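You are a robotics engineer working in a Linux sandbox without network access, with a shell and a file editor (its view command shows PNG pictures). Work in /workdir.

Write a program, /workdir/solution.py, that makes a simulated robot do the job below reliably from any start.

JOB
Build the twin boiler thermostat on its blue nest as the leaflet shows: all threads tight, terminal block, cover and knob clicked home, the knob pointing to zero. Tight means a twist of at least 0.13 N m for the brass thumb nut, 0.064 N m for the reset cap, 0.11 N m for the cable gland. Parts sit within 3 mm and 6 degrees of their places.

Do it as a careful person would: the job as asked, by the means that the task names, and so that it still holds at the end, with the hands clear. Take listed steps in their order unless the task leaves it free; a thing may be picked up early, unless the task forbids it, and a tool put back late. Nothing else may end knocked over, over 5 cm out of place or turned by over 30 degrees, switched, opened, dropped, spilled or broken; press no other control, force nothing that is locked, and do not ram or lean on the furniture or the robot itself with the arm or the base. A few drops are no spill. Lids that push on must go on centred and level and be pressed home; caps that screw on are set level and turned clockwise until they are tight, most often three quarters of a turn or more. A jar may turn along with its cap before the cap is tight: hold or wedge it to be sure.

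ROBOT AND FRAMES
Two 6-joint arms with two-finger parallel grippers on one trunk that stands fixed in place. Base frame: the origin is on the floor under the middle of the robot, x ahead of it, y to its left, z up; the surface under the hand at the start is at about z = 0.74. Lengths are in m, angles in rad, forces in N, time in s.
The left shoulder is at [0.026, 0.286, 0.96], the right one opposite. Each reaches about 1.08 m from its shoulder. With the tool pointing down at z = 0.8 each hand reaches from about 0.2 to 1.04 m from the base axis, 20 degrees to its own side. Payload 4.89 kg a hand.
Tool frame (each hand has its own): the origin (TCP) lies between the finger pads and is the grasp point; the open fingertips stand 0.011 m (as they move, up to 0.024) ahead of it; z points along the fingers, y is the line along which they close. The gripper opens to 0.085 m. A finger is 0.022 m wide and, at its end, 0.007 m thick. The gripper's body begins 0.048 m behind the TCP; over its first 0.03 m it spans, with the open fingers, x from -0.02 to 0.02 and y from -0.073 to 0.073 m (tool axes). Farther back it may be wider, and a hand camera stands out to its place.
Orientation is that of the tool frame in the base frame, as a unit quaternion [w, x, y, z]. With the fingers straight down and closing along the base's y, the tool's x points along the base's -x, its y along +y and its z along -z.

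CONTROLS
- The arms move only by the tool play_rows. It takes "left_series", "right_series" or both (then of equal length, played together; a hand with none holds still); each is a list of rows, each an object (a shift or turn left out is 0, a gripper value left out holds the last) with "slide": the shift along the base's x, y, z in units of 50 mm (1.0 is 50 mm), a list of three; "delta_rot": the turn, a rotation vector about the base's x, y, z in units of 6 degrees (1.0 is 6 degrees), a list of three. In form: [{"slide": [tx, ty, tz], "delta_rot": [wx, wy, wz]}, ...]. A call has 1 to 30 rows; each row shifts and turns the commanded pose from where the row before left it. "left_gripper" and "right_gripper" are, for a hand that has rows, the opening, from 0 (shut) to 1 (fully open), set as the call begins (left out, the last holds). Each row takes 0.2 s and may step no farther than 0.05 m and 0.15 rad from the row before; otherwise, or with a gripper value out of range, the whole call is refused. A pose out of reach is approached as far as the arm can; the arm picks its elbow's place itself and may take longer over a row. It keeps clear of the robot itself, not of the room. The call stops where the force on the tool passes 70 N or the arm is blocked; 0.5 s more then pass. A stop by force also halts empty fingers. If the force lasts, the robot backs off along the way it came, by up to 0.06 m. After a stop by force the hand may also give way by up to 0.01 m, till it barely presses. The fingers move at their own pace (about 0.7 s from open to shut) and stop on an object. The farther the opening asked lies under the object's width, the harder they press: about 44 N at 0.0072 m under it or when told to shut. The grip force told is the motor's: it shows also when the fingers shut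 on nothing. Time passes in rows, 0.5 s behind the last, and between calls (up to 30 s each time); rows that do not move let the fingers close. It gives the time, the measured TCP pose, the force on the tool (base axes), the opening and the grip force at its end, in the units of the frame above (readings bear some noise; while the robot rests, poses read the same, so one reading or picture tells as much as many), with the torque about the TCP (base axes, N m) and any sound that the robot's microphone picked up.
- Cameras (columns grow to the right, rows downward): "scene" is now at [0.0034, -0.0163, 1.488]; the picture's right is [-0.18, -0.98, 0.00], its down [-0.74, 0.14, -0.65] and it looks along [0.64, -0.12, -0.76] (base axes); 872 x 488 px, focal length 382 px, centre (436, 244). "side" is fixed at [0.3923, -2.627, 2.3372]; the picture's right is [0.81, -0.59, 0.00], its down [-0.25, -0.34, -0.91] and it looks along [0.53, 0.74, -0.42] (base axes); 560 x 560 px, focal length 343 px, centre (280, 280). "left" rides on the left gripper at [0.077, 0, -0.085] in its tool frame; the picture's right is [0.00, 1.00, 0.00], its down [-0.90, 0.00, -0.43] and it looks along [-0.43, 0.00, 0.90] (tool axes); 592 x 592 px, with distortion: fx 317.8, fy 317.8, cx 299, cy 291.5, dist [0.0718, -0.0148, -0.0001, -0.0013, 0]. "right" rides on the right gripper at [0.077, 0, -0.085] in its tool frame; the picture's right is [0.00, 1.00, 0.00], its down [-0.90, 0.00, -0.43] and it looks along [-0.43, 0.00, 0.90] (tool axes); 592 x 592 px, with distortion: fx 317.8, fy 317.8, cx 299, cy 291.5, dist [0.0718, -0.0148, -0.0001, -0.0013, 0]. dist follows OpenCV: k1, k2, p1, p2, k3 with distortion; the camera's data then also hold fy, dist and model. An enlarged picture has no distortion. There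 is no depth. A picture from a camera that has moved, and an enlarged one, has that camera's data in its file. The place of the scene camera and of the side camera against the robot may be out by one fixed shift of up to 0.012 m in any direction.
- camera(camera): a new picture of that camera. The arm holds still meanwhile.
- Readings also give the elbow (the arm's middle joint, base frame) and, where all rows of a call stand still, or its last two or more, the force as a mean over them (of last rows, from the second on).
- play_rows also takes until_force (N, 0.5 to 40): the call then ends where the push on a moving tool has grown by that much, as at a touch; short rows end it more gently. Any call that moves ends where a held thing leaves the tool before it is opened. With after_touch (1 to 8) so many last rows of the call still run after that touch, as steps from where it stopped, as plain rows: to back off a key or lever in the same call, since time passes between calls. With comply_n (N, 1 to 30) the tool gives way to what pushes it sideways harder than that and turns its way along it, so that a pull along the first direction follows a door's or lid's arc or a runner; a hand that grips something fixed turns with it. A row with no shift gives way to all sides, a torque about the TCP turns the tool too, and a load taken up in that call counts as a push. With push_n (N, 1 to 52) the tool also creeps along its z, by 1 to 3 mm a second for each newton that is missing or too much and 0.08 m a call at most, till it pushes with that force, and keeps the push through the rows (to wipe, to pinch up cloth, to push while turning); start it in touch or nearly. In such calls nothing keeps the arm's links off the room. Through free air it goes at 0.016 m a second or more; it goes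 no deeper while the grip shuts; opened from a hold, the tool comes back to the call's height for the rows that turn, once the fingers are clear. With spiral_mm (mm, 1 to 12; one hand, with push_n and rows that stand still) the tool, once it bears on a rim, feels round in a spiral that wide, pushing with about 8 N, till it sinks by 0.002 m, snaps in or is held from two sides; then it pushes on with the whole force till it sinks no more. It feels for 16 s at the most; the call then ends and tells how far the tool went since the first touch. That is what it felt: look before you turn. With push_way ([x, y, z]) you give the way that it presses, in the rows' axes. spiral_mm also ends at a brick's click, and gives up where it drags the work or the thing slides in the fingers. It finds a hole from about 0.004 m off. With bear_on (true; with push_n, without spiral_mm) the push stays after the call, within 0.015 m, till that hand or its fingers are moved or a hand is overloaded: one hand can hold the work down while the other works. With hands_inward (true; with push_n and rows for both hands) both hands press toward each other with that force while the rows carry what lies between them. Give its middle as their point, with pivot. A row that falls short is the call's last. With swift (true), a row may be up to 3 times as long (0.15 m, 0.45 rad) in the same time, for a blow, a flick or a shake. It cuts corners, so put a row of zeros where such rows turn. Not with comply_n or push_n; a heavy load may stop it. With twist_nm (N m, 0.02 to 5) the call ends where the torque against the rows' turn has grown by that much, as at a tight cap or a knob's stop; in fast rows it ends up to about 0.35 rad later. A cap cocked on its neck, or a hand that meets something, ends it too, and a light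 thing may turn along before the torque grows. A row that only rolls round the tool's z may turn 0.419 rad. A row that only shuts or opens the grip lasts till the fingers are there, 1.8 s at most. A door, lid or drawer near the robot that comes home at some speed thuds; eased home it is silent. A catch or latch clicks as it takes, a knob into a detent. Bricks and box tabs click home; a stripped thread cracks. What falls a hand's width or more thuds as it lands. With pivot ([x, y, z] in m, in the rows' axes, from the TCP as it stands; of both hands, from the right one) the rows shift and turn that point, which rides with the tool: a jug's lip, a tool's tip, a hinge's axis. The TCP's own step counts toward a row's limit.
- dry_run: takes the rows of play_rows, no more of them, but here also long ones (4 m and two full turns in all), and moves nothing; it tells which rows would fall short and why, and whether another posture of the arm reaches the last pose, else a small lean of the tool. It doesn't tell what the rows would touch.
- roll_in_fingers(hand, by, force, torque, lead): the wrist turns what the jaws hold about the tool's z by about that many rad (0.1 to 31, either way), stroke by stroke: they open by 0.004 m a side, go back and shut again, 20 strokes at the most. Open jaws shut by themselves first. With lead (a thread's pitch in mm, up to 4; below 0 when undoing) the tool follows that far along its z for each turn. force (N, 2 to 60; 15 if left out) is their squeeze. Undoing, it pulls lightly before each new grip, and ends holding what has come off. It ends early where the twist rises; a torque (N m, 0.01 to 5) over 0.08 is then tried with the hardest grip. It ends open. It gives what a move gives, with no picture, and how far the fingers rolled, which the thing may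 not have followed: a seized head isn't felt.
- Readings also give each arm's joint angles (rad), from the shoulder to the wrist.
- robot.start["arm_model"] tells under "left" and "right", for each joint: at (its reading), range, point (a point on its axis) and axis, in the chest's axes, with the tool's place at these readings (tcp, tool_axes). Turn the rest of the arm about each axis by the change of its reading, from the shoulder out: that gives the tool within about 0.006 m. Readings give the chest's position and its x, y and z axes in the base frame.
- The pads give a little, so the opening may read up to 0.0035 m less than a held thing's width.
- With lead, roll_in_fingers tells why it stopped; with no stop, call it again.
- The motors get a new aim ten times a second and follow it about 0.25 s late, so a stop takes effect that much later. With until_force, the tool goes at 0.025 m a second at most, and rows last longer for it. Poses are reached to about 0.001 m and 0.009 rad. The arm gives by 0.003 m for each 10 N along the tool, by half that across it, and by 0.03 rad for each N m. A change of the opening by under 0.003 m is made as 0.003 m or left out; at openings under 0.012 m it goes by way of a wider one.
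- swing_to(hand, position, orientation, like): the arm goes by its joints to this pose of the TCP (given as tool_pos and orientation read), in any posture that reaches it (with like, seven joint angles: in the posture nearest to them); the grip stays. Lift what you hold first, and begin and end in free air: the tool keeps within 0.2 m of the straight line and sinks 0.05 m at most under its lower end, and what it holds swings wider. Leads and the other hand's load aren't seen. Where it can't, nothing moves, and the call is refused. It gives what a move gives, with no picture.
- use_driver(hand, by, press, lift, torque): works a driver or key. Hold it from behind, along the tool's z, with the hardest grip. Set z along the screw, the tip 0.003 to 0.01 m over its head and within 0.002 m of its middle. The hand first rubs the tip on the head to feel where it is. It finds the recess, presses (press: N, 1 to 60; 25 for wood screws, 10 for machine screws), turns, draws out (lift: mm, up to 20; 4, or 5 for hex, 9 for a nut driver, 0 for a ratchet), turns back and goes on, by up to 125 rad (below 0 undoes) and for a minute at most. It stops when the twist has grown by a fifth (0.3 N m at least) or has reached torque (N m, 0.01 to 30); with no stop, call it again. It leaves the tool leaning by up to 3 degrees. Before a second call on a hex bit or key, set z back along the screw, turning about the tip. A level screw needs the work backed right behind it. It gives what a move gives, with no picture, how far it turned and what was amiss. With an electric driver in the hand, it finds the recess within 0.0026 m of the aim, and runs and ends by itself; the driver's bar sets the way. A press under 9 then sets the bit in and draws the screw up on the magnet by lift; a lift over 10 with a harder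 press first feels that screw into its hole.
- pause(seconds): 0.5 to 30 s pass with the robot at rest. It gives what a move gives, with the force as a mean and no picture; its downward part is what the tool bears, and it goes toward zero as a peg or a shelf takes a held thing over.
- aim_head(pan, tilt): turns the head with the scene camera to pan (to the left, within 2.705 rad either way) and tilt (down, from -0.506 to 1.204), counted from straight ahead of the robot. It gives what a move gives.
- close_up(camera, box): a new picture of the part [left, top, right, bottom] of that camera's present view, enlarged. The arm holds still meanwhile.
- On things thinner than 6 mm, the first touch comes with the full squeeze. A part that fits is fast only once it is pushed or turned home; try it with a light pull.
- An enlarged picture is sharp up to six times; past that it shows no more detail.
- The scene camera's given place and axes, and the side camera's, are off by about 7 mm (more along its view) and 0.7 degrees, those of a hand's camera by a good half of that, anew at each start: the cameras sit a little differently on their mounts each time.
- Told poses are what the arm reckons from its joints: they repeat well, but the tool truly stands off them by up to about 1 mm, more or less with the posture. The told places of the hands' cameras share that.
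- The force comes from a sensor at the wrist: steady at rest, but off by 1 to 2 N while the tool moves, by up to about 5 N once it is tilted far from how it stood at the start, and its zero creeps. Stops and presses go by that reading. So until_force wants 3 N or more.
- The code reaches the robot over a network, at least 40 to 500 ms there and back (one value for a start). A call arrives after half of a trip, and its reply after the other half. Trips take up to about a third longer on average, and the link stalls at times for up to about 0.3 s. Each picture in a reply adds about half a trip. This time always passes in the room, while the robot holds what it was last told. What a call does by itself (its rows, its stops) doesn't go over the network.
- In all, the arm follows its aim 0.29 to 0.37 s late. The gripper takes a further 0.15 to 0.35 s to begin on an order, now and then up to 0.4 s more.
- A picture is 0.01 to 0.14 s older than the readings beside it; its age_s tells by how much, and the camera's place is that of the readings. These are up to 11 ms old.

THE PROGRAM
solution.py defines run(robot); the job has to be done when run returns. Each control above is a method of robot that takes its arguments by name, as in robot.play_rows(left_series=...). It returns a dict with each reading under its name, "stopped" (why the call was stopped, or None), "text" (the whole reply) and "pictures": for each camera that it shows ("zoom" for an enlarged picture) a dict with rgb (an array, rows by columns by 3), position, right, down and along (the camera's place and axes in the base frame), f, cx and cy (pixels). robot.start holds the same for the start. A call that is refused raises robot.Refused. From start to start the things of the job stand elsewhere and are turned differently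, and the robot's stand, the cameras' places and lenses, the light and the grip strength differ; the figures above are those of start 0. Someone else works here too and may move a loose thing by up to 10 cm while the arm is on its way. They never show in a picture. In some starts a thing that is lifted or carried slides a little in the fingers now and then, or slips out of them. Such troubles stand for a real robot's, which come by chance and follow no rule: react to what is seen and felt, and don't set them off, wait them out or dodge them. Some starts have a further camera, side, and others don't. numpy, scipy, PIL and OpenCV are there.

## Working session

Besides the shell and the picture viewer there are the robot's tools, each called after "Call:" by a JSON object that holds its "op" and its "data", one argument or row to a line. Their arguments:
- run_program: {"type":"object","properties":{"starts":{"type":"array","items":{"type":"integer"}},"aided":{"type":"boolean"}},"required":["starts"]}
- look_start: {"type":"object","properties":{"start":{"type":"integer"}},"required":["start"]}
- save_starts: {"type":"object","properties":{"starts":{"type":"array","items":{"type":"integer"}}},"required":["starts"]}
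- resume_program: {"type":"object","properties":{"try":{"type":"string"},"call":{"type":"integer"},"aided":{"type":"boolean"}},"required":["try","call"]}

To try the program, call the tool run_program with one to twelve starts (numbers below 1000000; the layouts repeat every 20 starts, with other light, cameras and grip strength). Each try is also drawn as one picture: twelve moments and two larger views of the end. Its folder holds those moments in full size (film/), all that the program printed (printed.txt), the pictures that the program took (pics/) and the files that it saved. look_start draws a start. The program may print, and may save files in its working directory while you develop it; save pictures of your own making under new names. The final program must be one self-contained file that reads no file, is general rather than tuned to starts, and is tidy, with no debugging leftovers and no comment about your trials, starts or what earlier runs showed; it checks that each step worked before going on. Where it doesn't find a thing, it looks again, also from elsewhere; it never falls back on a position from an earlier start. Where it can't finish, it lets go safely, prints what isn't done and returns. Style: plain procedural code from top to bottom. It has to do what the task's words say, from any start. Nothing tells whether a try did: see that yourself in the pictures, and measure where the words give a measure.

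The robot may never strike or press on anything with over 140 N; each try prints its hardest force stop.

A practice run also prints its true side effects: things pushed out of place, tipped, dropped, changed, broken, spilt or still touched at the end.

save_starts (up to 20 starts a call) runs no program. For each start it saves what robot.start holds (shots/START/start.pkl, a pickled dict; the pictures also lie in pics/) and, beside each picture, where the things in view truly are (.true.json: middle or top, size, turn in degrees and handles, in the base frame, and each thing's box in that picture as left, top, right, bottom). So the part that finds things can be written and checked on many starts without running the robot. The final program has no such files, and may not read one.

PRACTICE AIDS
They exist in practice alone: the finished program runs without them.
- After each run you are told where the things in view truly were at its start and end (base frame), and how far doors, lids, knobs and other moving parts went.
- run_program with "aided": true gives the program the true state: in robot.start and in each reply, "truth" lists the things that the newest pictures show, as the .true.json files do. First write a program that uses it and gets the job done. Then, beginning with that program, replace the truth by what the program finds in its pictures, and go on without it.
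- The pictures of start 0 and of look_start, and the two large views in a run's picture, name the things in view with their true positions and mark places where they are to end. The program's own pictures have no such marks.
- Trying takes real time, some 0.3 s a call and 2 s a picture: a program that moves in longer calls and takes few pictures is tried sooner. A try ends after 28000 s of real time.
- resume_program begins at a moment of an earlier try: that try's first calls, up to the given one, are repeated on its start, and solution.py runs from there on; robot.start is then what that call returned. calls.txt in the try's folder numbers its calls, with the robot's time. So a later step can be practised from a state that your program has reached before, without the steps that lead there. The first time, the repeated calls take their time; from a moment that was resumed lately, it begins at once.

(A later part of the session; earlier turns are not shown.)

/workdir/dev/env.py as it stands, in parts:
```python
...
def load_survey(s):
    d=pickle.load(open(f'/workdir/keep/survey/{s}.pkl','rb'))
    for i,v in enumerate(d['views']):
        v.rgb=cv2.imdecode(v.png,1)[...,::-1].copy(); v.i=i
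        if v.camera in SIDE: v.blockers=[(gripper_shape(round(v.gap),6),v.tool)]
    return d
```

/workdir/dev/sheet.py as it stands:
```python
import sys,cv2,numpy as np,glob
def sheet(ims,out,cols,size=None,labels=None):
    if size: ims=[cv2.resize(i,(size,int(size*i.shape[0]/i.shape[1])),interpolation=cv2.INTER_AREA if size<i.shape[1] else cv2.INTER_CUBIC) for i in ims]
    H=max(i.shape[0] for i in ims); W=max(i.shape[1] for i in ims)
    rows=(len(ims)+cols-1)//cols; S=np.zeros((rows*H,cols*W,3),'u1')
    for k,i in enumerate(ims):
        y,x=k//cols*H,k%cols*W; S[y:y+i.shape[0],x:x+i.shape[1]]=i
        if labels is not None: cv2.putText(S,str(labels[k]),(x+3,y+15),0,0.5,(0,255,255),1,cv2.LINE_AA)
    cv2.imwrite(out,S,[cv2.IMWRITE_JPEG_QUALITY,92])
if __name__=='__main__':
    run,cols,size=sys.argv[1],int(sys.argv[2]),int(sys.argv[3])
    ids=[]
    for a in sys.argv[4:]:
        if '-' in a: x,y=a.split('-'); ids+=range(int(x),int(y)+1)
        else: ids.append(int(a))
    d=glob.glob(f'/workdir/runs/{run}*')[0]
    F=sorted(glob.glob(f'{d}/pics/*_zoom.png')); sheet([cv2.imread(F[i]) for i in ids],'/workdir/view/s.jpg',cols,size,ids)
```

Call:
{"op": "run_program", "data": {
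  "starts": [20,21,22,23,24,25,26,27,28,29]
}}

```text
start 20: the program ran to its end; ended at 93 s after 57 calls; force stops 0; side effects: none; picture: runs/007_start20/film.png
truly, at the start (base frame, m): thermostat chassis middle [0.559, 0.173, 0.78], turned -7.0 degrees; bulb sensor middle [0.8, -0.14, 0.751], turned -67.0 degrees; ceramic switch deck middle [0.513, 0.284, 0.755], turned 158.0 degrees; push pin middle [0.642, 0.251, 0.75], turned -19.0 degrees; copper contact blade middle [0.706, 0.134, 0.744], turned -132.0 degrees; return spring middle [0.593, -0.355, 0.747], turned 161.0 degrees; bulb sensor middle [0.809, 0.146, 0.751], turned 60.0 degrees; ceramic switch deck middle [0.82, -0.03, 0.755], turned -9.0 degrees; push pin middle [0.809, 0.221, 0.75], turned 91.0 degrees; copper contact blade middle [0.749, 0.347, 0.744], turned -154.0 degrees; return spring middle [0.578, -0.326, 0.747], turned -27.0 degrees; spindle bridge middle [0.495, -0.019, 0.765], turned 89.0 degrees; dial bezel middle [0.693, -0.434, 0.744], turned -135.0 degrees; terminal block middle [0.786, -0.403, 0.748], turned 20.0 degrees; brass thumb nut middle [0.498, 0.045, 0.746], turned -123.0 degrees; brass thumb nut middle [0.545, -0.027, 0.745], turned 171.0 degrees
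truly, at the end (base frame, m): thermostat chassis middle [0.559, 0.173, 0.78], turned -7.0 degrees; bulb sensor middle [0.8, -0.14, 0.751], turned -67.0 degrees; ceramic switch deck middle [0.513, 0.284, 0.755], turned 158.0 degrees; push pin middle [0.642, 0.251, 0.75], turned -19.0 degrees; copper contact blade middle [0.706, 0.134, 0.744], turned -132.0 degrees; bulb sensor middle [0.809, 0.146, 0.751], turned 60.0 degrees; ceramic switch deck middle [0.82, -0.03, 0.755], turned -9.0 degrees; push pin middle [0.809, 0.221, 0.75], turned 91.0 degrees; copper contact blade middle [0.749, 0.347, 0.744], turned -154.0 degrees; return spring middle [0.578, -0.326, 0.747], turned -27.0 degrees; spindle bridge middle [0.495, -0.019, 0.765], turned 89.0 degrees; dial bezel middle [0.693, -0.434, 0.744], turned -135.0 degrees; terminal block middle [0.786, -0.403, 0.748], turned 20.0 degrees; brass thumb nut middle [0.498, 0.045, 0.746], turned -123.0 degrees; brass thumb nut middle [0.545, -0.027, 0.745], turned 171.0 degrees; thermostat cover middle [0.754, -0.277, 0.769], turned -161.0 degrees
32 0 real 200.03438305854797 sim 93.2

start 21: the program ran to its end; ended at 77 s after 55 calls; force stops 0; side effects: none; picture: runs/007_start21/film.png
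truly, at the start (base frame, m): thermostat chassis middle [0.511, 0.02, 0.78], turned 151.0 degrees; bulb sensor middle [0.852, 0.282, 0.751], turned 7.0 degrees; ceramic switch deck middle [0.792, 0.454, 0.755], turned -79.0 degrees; push pin middle [0.757, 0.163, 0.75], turned 69.0 degrees; copper contact blade middle [0.45, 0.303, 0.744], turned 128.0 degrees; return spring middle [0.522, -0.459, 0.747], turned 74.0 degrees; bulb sensor middle [0.693, 0.007, 0.751], turned 57.0 degrees; ceramic switch deck middle [0.606, 0.213, 0.755], turned 150.0 degrees; push pin middle [0.779, 0.039, 0.75], turned 63.0 degrees; copper contact blade middle [0.636, 0.112, 0.744], turned -57.0 degrees; return spring middle [0.75, -0.25, 0.747], turned 152.0 degrees; spindle bridge middle [0.784, -0.154, 0.758], turned 87.0 degrees; dial bezel middle [0.641, -0.471, 0.744], turned 159.0 degrees; terminal block middle [0.476, -0.311, 0.748], turned 30.0 degrees; brass thumb nut middle [0.461, -0.103, 0.745], turned -136.0 degrees; brass thumb nut middle [0.549, -0.064, 0.745], turned -152.0 degrees
truly, at the end (base frame, m): thermostat chassis middle [0.511, 0.02, 0.78], turned 151.0 degrees; bulb sensor middle [0.852, 0.282, 0.751], turned 7.0 degrees; ceramic switch deck middle [0.792, 0.454, 0.755], turned -79.0 degrees; push pin middle [0.757, 0.163, 0.75], turned 69.0 degrees; copper contact blade middle [0.45, 0.303, 0.744], turned 128.0 degrees; bulb sensor middle [0.693, 0.007, 0.751], turned 57.0 degrees; ceramic switch deck middle [0.606, 0.213, 0.755], turned 150.0 degrees; push pin middle [0.779, 0.039, 0.75], turned 63.0 degrees; copper contact blade middle [0.636, 0.112, 0.744], turned -57.0 degrees; return spring middle [0.75, -0.25, 0.747], turned 152.0 degrees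; spindle bridge middle [0.784, -0.154, 0.758], turned 87.0 degrees; dial bezel middle [0.641, -0.471, 0.744], turned 159.0 degrees; terminal block middle [0.476, -0.311, 0.748], turned 30.0 degrees; brass thumb nut middle [0.461, -0.103, 0.745], turned -136.0 degrees; brass thumb nut middle [0.549, -0.064, 0.745], turned -152.0 degrees; thermostat cover middle [0.827, -0.425, 0.769], turned 13.0 degrees
32 0 real 187.49222779273987 sim 76.6

start 22: the program ran to its end; ended at 96 s after 57 calls; force stops 0; side effects: none; picture: runs/007_start22/film.png
truly, at the start (base frame, m): thermostat chassis middle [0.545, 0.185, 0.783], turned -90.0 degrees; bulb sensor middle [0.761, 0.369, 0.751], turned 77.0 degrees; ceramic switch deck middle [0.776, 0.046, 0.755], turned 73.0 degrees; push pin middle [0.624, 0.128, 0.75], turned -178.0 degrees; copper contact blade middle [0.682, 0.206, 0.744], turned 71.0 degrees; return spring middle [0.854, 0.066, 0.747], turned -28.0 degrees; bulb sensor middle [0.841, 0.144, 0.751], turned -24.0 degrees; ceramic switch deck middle [0.694, 0.127, 0.755], turned 85.0 degrees; push pin middle [0.531, 0.334, 0.75], turned -50.0 degrees; copper contact blade middle [0.811, 0.205, 0.744], turned 5.0 degrees; return spring middle [0.663, -0.519, 0.747], turned -22.0 degrees; spindle bridge middle [0.557, -0.013, 0.768], turned -64.0 degrees; dial bezel middle [0.599, -0.426, 0.744], turned 70.0 degrees; terminal block middle [0.514, -0.241, 0.748], turned 17.0 degrees; brass thumb nut middle [0.492, -0.149, 0.745], turned -90.0 degrees; brass thumb nut middle [0.754, -0.21, 0.745], turned 85.0 degrees
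truly, at the end (base frame, m): thermostat chassis middle [0.545, 0.185, 0.783], turned -90.0 degrees; bulb sensor middle [0.761, 0.369, 0.751], turned 77.0 degrees; ceramic switch deck middle [0.776, 0.046, 0.755], turned 73.0 degrees; push pin middle [0.624, 0.128, 0.75], turned -178.0 degrees; copper contact blade middle [0.682, 0.206, 0.744], turned 71.0 degrees; return spring middle [0.854, 0.066, 0.747], turned -28.0 degrees; bulb sensor middle [0.841, 0.144, 0.751], turned -24.0 degrees; ceramic switch deck middle [0.694, 0.127, 0.755], turned 85.0 degrees; push pin middle [0.531, 0.334, 0.75], turned -50.0 degrees; copper contact blade middle [0.811, 0.205, 0.744], turned 5.0 degrees; spindle bridge middle [0.557, -0.013, 0.768], turned -64.0 degrees; dial bezel middle [0.599, -0.426, 0.744], turned 70.0 degrees; terminal block middle [0.514, -0.241, 0.748], turned 17.0 degrees; brass thumb nut middle [0.492, -0.149, 0.745], turned -90.0 degrees; brass thumb nut middle [0.754, -0.21, 0.745], turned 85.0 degrees; thermostat cover middle [0.744, -0.405, 0.769], turned 13.0 degrees
32 0 real 217.3542764186859 sim 95.7

start 23: the program ran to its end; ended at 94 s after 57 calls; force stops 0; side effects: none; picture: runs/007_start23/film.png
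truly, at the start (base frame, m): thermostat chassis middle [0.495, 0.185, 0.783], turned -90.0 degrees; bulb sensor middle [0.619, -0.082, 0.786], turned 140.0 degrees; ceramic switch deck middle [0.765, 0.073, 0.755], turned 69.0 degrees; push pin middle [0.783, 0.155, 0.75], turned 74.0 degrees; copper contact blade middle [0.83, 0.252, 0.744], turned -145.0 degrees; return spring middle [0.811, -0.041, 0.747], turned -151.0 degrees; bulb sensor middle [0.582, 0.138, 0.751], turned 51.0 degrees; ceramic switch deck middle [0.534, -0.078, 0.755], turned 144.0 degrees; push pin middle [0.633, 0.344, 0.75], turned 14.0 degrees; copper contact blade middle [0.459, 0.324, 0.744], turned -73.0 degrees; return spring middle [0.55, -0.236, 0.747], turned -138.0 degrees; spindle bridge middle [0.517, -0.31, 0.766], turned -16.0 degrees; dial bezel middle [0.513, -0.29, 0.744], turned 145.0 degrees; terminal block middle [0.665, -0.272, 0.748], turned -106.0 degrees; brass thumb nut middle [0.448, -0.441, 0.745], turned 54.0 degrees; brass thumb nut middle [0.766, -0.184, 0.745], turned 74.0 degrees
truly, at the end (base frame, m): thermostat chassis middle [0.495, 0.185, 0.783], turned -90.0 degrees; bulb sensor middle [0.619, -0.082, 0.786], turned 140.0 degrees; ceramic switch deck middle [0.765, 0.073, 0.755], turned 69.0 degrees; push pin middle [0.783, 0.155, 0.75], turned 74.0 degrees; copper contact blade middle [0.83, 0.252, 0.744], turned -145.0 degrees; return spring middle [0.811, -0.041, 0.747], turned -151.0 degrees; bulb sensor middle [0.582, 0.138, 0.751], turned 51.0 degrees; ceramic switch deck middle [0.534, -0.078, 0.755], turned 144.0 degrees; push pin middle [0.633, 0.344, 0.75], turned 14.0 degrees; copper contact blade middle [0.459, 0.324, 0.744],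 turned -73.0 degrees; spindle bridge middle [0.517, -0.31, 0.766], turned -16.0 degrees; dial bezel middle [0.513, -0.29, 0.744], turned 145.0 degrees; terminal block middle [0.665, -0.272, 0.748], turned -106.0 degrees; brass thumb nut middle [0.448, -0.441, 0.745], turned 54.0 degrees; brass thumb nut middle [0.766, -0.184, 0.745], turned 74.0 degrees; thermostat cover middle [0.765, -0.318, 0.769], turned -98.0 degrees
32 0 real 211.0645875930786 sim 94.0

start 24: the program ran to its end; ended at 114 s after 57 calls; force stops 0; side effects: none; picture: runs/007_start24/film.png
truly, at the start (base frame, m): thermostat chassis middle [0.593, 0.17, 0.783], turned -90.0 degrees; bulb sensor middle [0.815, -0.025, 0.751], turned -166.0 degrees; ceramic switch deck middle [0.579, 0.342, 0.755], turned 93.0 degrees; push pin middle [0.521, 0.26, 0.75], turned -117.0 degrees; copper contact blade middle [0.692, 0.158, 0.744], turned -143.0 degrees; return spring middle [0.794, -0.083, 0.747], turned 169.0 degrees; bulb sensor middle [0.816, 0.098, 0.751], turned 96.0 degrees; ceramic switch deck middle [0.948, 0.313, 0.755], turned -146.0 degrees; push pin middle [0.693, 0.274, 0.75], turned -19.0 degrees; copper contact blade middle [0.763, 0.403, 0.744], turned 171.0 degrees; return spring middle [0.737, -0.192, 0.747], turned -118.0 degrees; spindle bridge middle [0.62, -0.126, 0.764], turned 72.0 degrees; dial bezel middle [0.556, -0.495, 0.744], turned 0.0 degrees; terminal block middle [0.548, -0.143, 0.748], turned 177.0 degrees; brass thumb nut middle [0.577, -0.286, 0.745], turned -144.0 degrees; brass thumb nut middle [0.656, -0.31, 0.745], turned 38.0 degrees
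truly, at the end (base frame, m): thermostat chassis middle [0.593, 0.17, 0.783], turned -90.0 degrees; bulb sensor middle [0.815, -0.025, 0.751], turned -166.0 degrees; ceramic switch deck middle [0.579, 0.342, 0.755], turned 93.0 degrees; push pin middle [0.521, 0.26, 0.75], turned -117.0 degrees; copper contact blade middle [0.692, 0.158, 0.744], turned -143.0 degrees; return spring middle [0.794, -0.083, 0.747], turned 169.0 degrees; bulb sensor middle [0.816, 0.098, 0.751], turned 96.0 degrees; ceramic switch deck middle [0.948, 0.313, 0.755], turned -146.0 degrees; push pin middle [0.693, 0.274, 0.75], turned -19.0 degrees; copper contact blade middle [0.763, 0.403, 0.744], turned 171.0 degrees; return spring middle [0.737, -0.192, 0.747], turned -118.0 degrees; spindle bridge middle [0.62, -0.126, 0.764], turned 72.0 degrees; dial bezel middle [0.556, -0.495, 0.744], turned 0.0 degrees; terminal block middle [0.548, -0.143, 0.748], turned 177.0 degrees; brass thumb nut middle [0.577, -0.286, 0.745], turned -144.0 degrees; brass thumb nut middle [0.656, -0.31, 0.745], turned 38.0 degrees
32 0 real 214.99184918403625 sim 113.7

start 25: the program ran to its end; ended at 81 s after 55 calls; force stops 0; side effects: none; picture: runs/007_start25/film.png
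truly, at the start (base frame, m): thermostat chassis middle [0.499, 0.109, 0.781], turned 110.0 degrees; bulb sensor middle [0.783, 0.5, 0.751], turned -150.0 degrees; ceramic switch deck middle [0.607, 0.489, 0.755], turned 56.0 degrees; push pin middle [0.729, 0.396, 0.75], turned 52.0 degrees; copper contact blade middle [0.47, 0.398, 0.744], turned -49.0 degrees; return spring middle [0.684, -0.109, 0.747], turned 163.0 degrees; bulb sensor middle [0.592, 0.221, 0.751], turned -171.0 degrees; ceramic switch deck middle [0.463, 0.488, 0.755], turned -111.0 degrees; copper contact blade middle [0.802, 0.395, 0.744], turned -90.0 degrees; return spring middle [0.768, -0.105, 0.747], turned 97.0 degrees; spindle bridge middle [0.719, 0.187, 0.76], turned 175.0 degrees; dial bezel middle [0.667, -0.394, 0.744], turned -45.0 degrees; terminal block middle [0.768, 0.093, 0.748], turned -71.0 degrees; brass thumb nut middle [0.47, -0.165, 0.745], turned -102.0 degrees; brass thumb nut middle [0.552, -0.052, 0.745], turned 90.0 degrees; thermostat cover middle [0.701, -0.231, 0.769], turned 28.0 degrees
truly, at the end (base frame, m): thermostat chassis middle [0.499, 0.109, 0.781], turned 110.0 degrees; bulb sensor middle [0.783, 0.5, 0.751], turned -150.0 degrees; ceramic switch deck middle [0.607, 0.489, 0.755], turned 56.0 degrees; push pin middle [0.729, 0.396, 0.75], turned 52.0 degrees; copper contact blade middle [0.47, 0.398, 0.744], turned -49.0 degrees; return spring middle [0.684, -0.109, 0.747], turned 163.0 degrees; bulb sensor middle [0.592, 0.221, 0.751], turned -171.0 degrees; ceramic switch deck middle [0.463, 0.488, 0.755], turned -111.0 degrees; push pin middle [0.479, 0.24, 0.75], turned -168.0 degrees; copper contact blade middle [0.802, 0.395, 0.744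], turned -90.0 degrees; return spring middle [0.768, -0.105, 0.747], turned 97.0 degrees; spindle bridge middle [0.719, 0.187, 0.76], turned 175.0 degrees; dial bezel middle [0.667, -0.394, 0.744], turned -45.0 degrees; terminal block middle [0.768, 0.093, 0.748], turned -71.0 degrees; brass thumb nut middle [0.47, -0.165, 0.745], turned -102.0 degrees; brass thumb nut middle [0.552, -0.052, 0.745], turned 90.0 degrees
32 0 real 189.91951513290405 sim 80.8

start 26: the program ran to its end; ended at 86 s after 55 calls; force stops 0; side effects: none; picture: runs/007_start26/film.png
truly, at the start (base frame, m): thermostat chassis middle [0.746, 0.439, 0.775], turned -137.0 degrees; bulb sensor middle [0.48, 0.313, 0.756], turned -18.0 degrees; ceramic switch deck middle [0.492, 0.504, 0.755], turned 47.0 degrees; push pin middle [0.647, 0.166, 0.75], turned -15.0 degrees; copper contact blade middle [0.612, 0.346, 0.744], turned 178.0 degrees; return spring middle [0.606, -0.092, 0.747], turned -85.0 degrees; bulb sensor middle [0.612, 0.223, 0.751], turned -141.0 degrees; ceramic switch deck middle [0.493, 0.158, 0.755], turned -125.0 degrees; push pin middle [0.614, 0.291, 0.75], turned -153.0 degrees; copper contact blade middle [0.672, 0.271, 0.744], turned 96.0 degrees; return spring middle [0.58, -0.389, 0.747], turned -121.0 degrees; spindle bridge middle [0.494, -0.051, 0.758], turned -51.0 degrees; dial bezel middle [0.513, -0.179, 0.744], turned 173.0 degrees; terminal block middle [0.86, -0.248, 0.748], turned -65.0 degrees; brass thumb nut middle [0.731, -0.23, 0.745], turned -57.0 degrees; brass thumb nut middle [0.689, -0.181, 0.745], turned -39.0 degrees
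truly, at the end (base frame, m): thermostat chassis middle [0.746, 0.439, 0.775], turned -137.0 degrees; bulb sensor middle [0.48, 0.313, 0.756], turned -18.0 degrees; ceramic switch deck middle [0.492, 0.504, 0.755], turned 47.0 degrees; push pin middle [0.647, 0.166, 0.75], turned -15.0 degrees; copper contact blade middle [0.612, 0.346, 0.744], turned 178.0 degrees; return spring middle [0.606, -0.092, 0.747], turned -85.0 degrees; bulb sensor middle [0.612, 0.223, 0.751], turned -141.0 degrees; ceramic switch deck middle [0.493, 0.158, 0.755], turned -125.0 degrees; push pin middle [0.614, 0.291, 0.75], turned -153.0 degrees; copper contact blade middle [0.672, 0.271, 0.744], turned 96.0 degrees; spindle bridge middle [0.494, -0.051, 0.758], turned -51.0 degrees; dial bezel middle [0.513, -0.179, 0.744], turned 173.0 degrees; brass thumb nut middle [0.731, -0.23, 0.745], turned -57.0 degrees; brass thumb nut middle [0.689, -0.181, 0.745], turned -39.0 degrees; thermostat cover middle [0.738, -0.023, 0.769], turned 81.0 degrees; pointer knob middle [0.587, -0.302, 0.75], turned 52.0 degrees
32 0 real 192.6791775226593 sim 85.4

start 27: the program ran to its end; ended at 98 s after 55 calls; force stops 0; side effects: none; picture: runs/007_start27/film.png
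truly, at the start (base frame, m): thermostat chassis middle [0.508, 0.191, 0.783], turned -100.0 degrees; bulb sensor middle [0.548, 0.0, 0.751], turned 20.0 degrees; ceramic switch deck middle [0.718, 0.337, 0.755], turned -22.0 degrees; push pin middle [0.641, 0.231, 0.75], turned 132.0 degrees; copper contact blade middle [0.543, 0.419, 0.744], turned 2.0 degrees; return spring middle [0.702, 0.055, 0.747], turned -113.0 degrees; bulb sensor middle [0.628, 0.468, 0.751], turned -9.0 degrees; ceramic switch deck middle [0.779, 0.194, 0.755], turned -99.0 degrees; push pin middle [0.741, 0.111, 0.75], turned 116.0 degrees; copper contact blade middle [0.481, 0.409, 0.744], turned 130.0 degrees; return spring middle [0.758, -0.276, 0.747], turned 49.0 degrees; spindle bridge middle [0.493, -0.002, 0.767], turned -90.0 degrees; dial bezel middle [0.666, -0.511, 0.744], turned 103.0 degrees; terminal block middle [0.748, 0.003, 0.748], turned -141.0 degrees; brass thumb nut middle [0.417, -0.073, 0.745], turned 108.0 degrees; brass thumb nut middle [0.703, -0.205, 0.745], turned -114.0 degrees
truly, at the end (base frame, m): thermostat chassis middle [0.508, 0.191, 0.783], turned -100.0 degrees; bulb sensor middle [0.548, 0.0, 0.751], turned 20.0 degrees; ceramic switch deck middle [0.718, 0.337, 0.755], turned -22.0 degrees; push pin middle [0.641, 0.231, 0.75], turned 132.0 degrees; copper contact blade middle [0.543, 0.419, 0.744], turned 2.0 degrees; return spring middle [0.702, 0.055, 0.747], turned -113.0 degrees; bulb sensor middle [0.628, 0.468, 0.751], turned -9.0 degrees; ceramic switch deck middle [0.779, 0.194, 0.755], turned -99.0 degrees; push pin middle [0.741, 0.111, 0.75], turned 116.0 degrees; copper contact blade middle [0.481, 0.409, 0.744], turned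 130.0 degrees; spindle bridge middle [0.493, -0.002, 0.767], turned -90.0 degrees; dial bezel middle [0.666, -0.511, 0.744], turned 103.0 degrees; terminal block middle [0.748, 0.003, 0.748], turned -141.0 degrees; brass thumb nut middle [0.417, -0.073, 0.745], turned 108.0 degrees; brass thumb nut middle [0.703, -0.205, 0.745], turned -114.0 degrees; thermostat cover middle [0.867, -0.303, 0.769], turned 111.0 degrees
32 0 real 198.73356938362122 sim 97.7

start 28: the program ran to its end; ended at 83 s after 55 calls; force stops 0; side effects: none; picture: runs/007_start28/film.png
truly, at the start (base frame, m): thermostat chassis middle [0.495, 0.285, 0.783], turned -90.0 degrees; bulb sensor middle [0.81, 0.386, 0.751], turned -119.0 degrees; ceramic switch deck middle [0.464, 0.452, 0.755], turned 106.0 degrees; push pin middle [0.605, 0.329, 0.75], turned 117.0 degrees; copper contact blade middle [0.678, 0.512, 0.744], turned -51.0 degrees; return spring middle [0.511, 0.165, 0.747], turned 30.0 degrees; bulb sensor middle [0.603, 0.187, 0.755], turned -155.0 degrees; ceramic switch deck middle [0.721, 0.095, 0.755], turned 19.0 degrees; push pin middle [0.444, 0.175, 0.75], turned 169.0 degrees; copper contact blade middle [0.547, 0.279, 0.744], turned 155.0 degrees; return spring middle [0.635, -0.097, 0.747], turned 66.0 degrees; spindle bridge middle [0.539, 0.088, 0.768], turned 5.0 degrees; dial bezel middle [0.623, -0.286, 0.744], turned 178.0 degrees; terminal block middle [0.491, -0.138, 0.748], turned -11.0 degrees; brass thumb nut middle [0.683, -0.123, 0.745], turned 1.0 degrees; brass thumb nut middle [0.778, -0.244, 0.745], turned -3.0 degrees
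truly, at the end (base frame, m): thermostat chassis middle [0.495, 0.285, 0.783], turned -90.0 degrees; bulb sensor middle [0.81, 0.386, 0.751], turned -119.0 degrees; ceramic switch deck middle [0.464, 0.452, 0.755], turned 106.0 degrees; push pin middle [0.605, 0.329, 0.75], turned 117.0 degrees; copper contact blade middle [0.678, 0.512, 0.744], turned -51.0 degrees; return spring middle [0.511, 0.165, 0.747], turned 30.0 degrees; bulb sensor middle [0.603, 0.187, 0.755], turned -155.0 degrees; ceramic switch deck middle [0.721, 0.095, 0.755], turned 19.0 degrees; push pin middle [0.444, 0.175, 0.75], turned 169.0 degrees; copper contact blade middle [0.547, 0.279, 0.744], turned 155.0 degrees; return spring middle [0.635, -0.097, 0.747], turned 66.0 degrees; spindle bridge middle [0.539, 0.088, 0.768], turned 5.0 degrees; dial bezel middle [0.623, -0.286, 0.744], turned 178.0 degrees; terminal block middle [0.491, -0.138, 0.748], turned -11.0 degrees; brass thumb nut middle [0.683, -0.123, 0.745], turned 1.0 degrees; thermostat cover middle [0.771, -0.03, 0.769], turned -86.0 degrees
32 0 real 187.28618741035461 sim 82.8

start 29: the program ran to its end; ended at 91 s after 57 calls; force stops 0; side effects: none; picture: runs/007_start29/film.png
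truly, at the start (base frame, m): thermostat chassis middle [0.589, 0.103, 0.783], turned -63.0 degrees; bulb sensor middle [0.853, 0.265, 0.751], turned 106.0 degrees; ceramic switch deck middle [0.826, -0.062, 0.755], turned 41.0 degrees; push pin middle [0.82, 0.355, 0.75], turned 51.0 degrees; copper contact blade middle [0.761, 0.103, 0.744], turned 103.0 degrees; return spring middle [0.65, -0.369, 0.747], turned -171.0 degrees; bulb sensor middle [0.743, -0.075, 0.758], turned -49.0 degrees; ceramic switch deck middle [0.715, 0.238, 0.755], turned -15.0 degrees; copper contact blade middle [0.708, 0.107, 0.744], turned 162.0 degrees; return spring middle [0.673, -0.51, 0.747], turned -98.0 degrees; spindle bridge middle [0.604, -0.202, 0.758], turned 153.0 degrees; dial bezel middle [0.896, -0.269, 0.744], turned 43.0 degrees; terminal block middle [0.613, -0.494, 0.748], turned 9.0 degrees; brass thumb nut middle [0.561, -0.035, 0.745], turned -46.0 degrees; brass thumb nut middle [0.548, -0.479, 0.745], turned 11.0 degrees; thermostat cover middle [0.824, -0.241, 0.769], turned 51.0 degrees
truly, at the end (base frame, m): thermostat chassis middle [0.589, 0.103, 0.783], turned -63.0 degrees; bulb sensor middle [0.853, 0.265, 0.751], turned 106.0 degrees; ceramic switch deck middle [0.826, -0.062, 0.755], turned 41.0 degrees; push pin middle [0.82, 0.355, 0.75], turned 51.0 degrees; copper contact blade middle [0.761, 0.103, 0.744], turned 103.0 degrees; bulb sensor middle [0.743, -0.075, 0.758], turned -49.0 degrees; ceramic switch deck middle [0.715, 0.238, 0.755], turned -15.0 degrees; copper contact blade middle [0.708, 0.107, 0.744], turned 162.0 degrees; spindle bridge middle [0.604, -0.202, 0.758], turned 153.0 degrees; dial bezel middle [0.896, -0.269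, 0.744], turned 43.0 degrees; terminal block middle [0.613, -0.494, 0.748], turned 9.0 degrees; brass thumb nut middle [0.561, -0.035, 0.745], turned -46.0 degrees; brass thumb nut middle [0.548, -0.479, 0.745], turned 11.0 degrees; thermostat cover middle [0.824, -0.241, 0.769], turned 51.0 degrees; pointer knob middle [0.59, -0.347, 0.75], turned -11.0 degrees; reset cap middle [0.622, -0.573, 0.748], turned 166.0 degrees
32 0 real 197.60686945915222 sim 91.4
```

```bash
cd /workdir; export OMP_NUM_THREADS=1 OPENBLAS_NUM_THREADS=1; cat > /tmp/a.py <<'E'
exec(open('/workdir/dev/env.py').read())
ims=[]
for s in (0,3,7):
    d=load_survey(s)
    for v in d['views']:
        if v.tag=='fingers': ims.append((255*(v.rgb[...,::-1]/255.)**.7).astype('u1')); print(s,v.camera,v.gap,v.f)
sheet(ims,'view/s.jpg',3,500)
E
python3 /tmp/a.py; awk '{d=$2-p; p=$2; if (d>6.5) print $0,d}' runs/007_start24/calls.txt
```

```text
0 left 29.6 1220.4
0 right 29.6 1220.4
3 left 30.4 1220.4
3 right 30.099999999999998 1220.4
7 left 30.0 1220.4
7 right 30.4 1220.4
11 26.2 s play_rows 7.2
36 72.1 s play_rows 7.3
40 83.2 s play_rows 7.3
46 98.7 s play_rows 8.1
```

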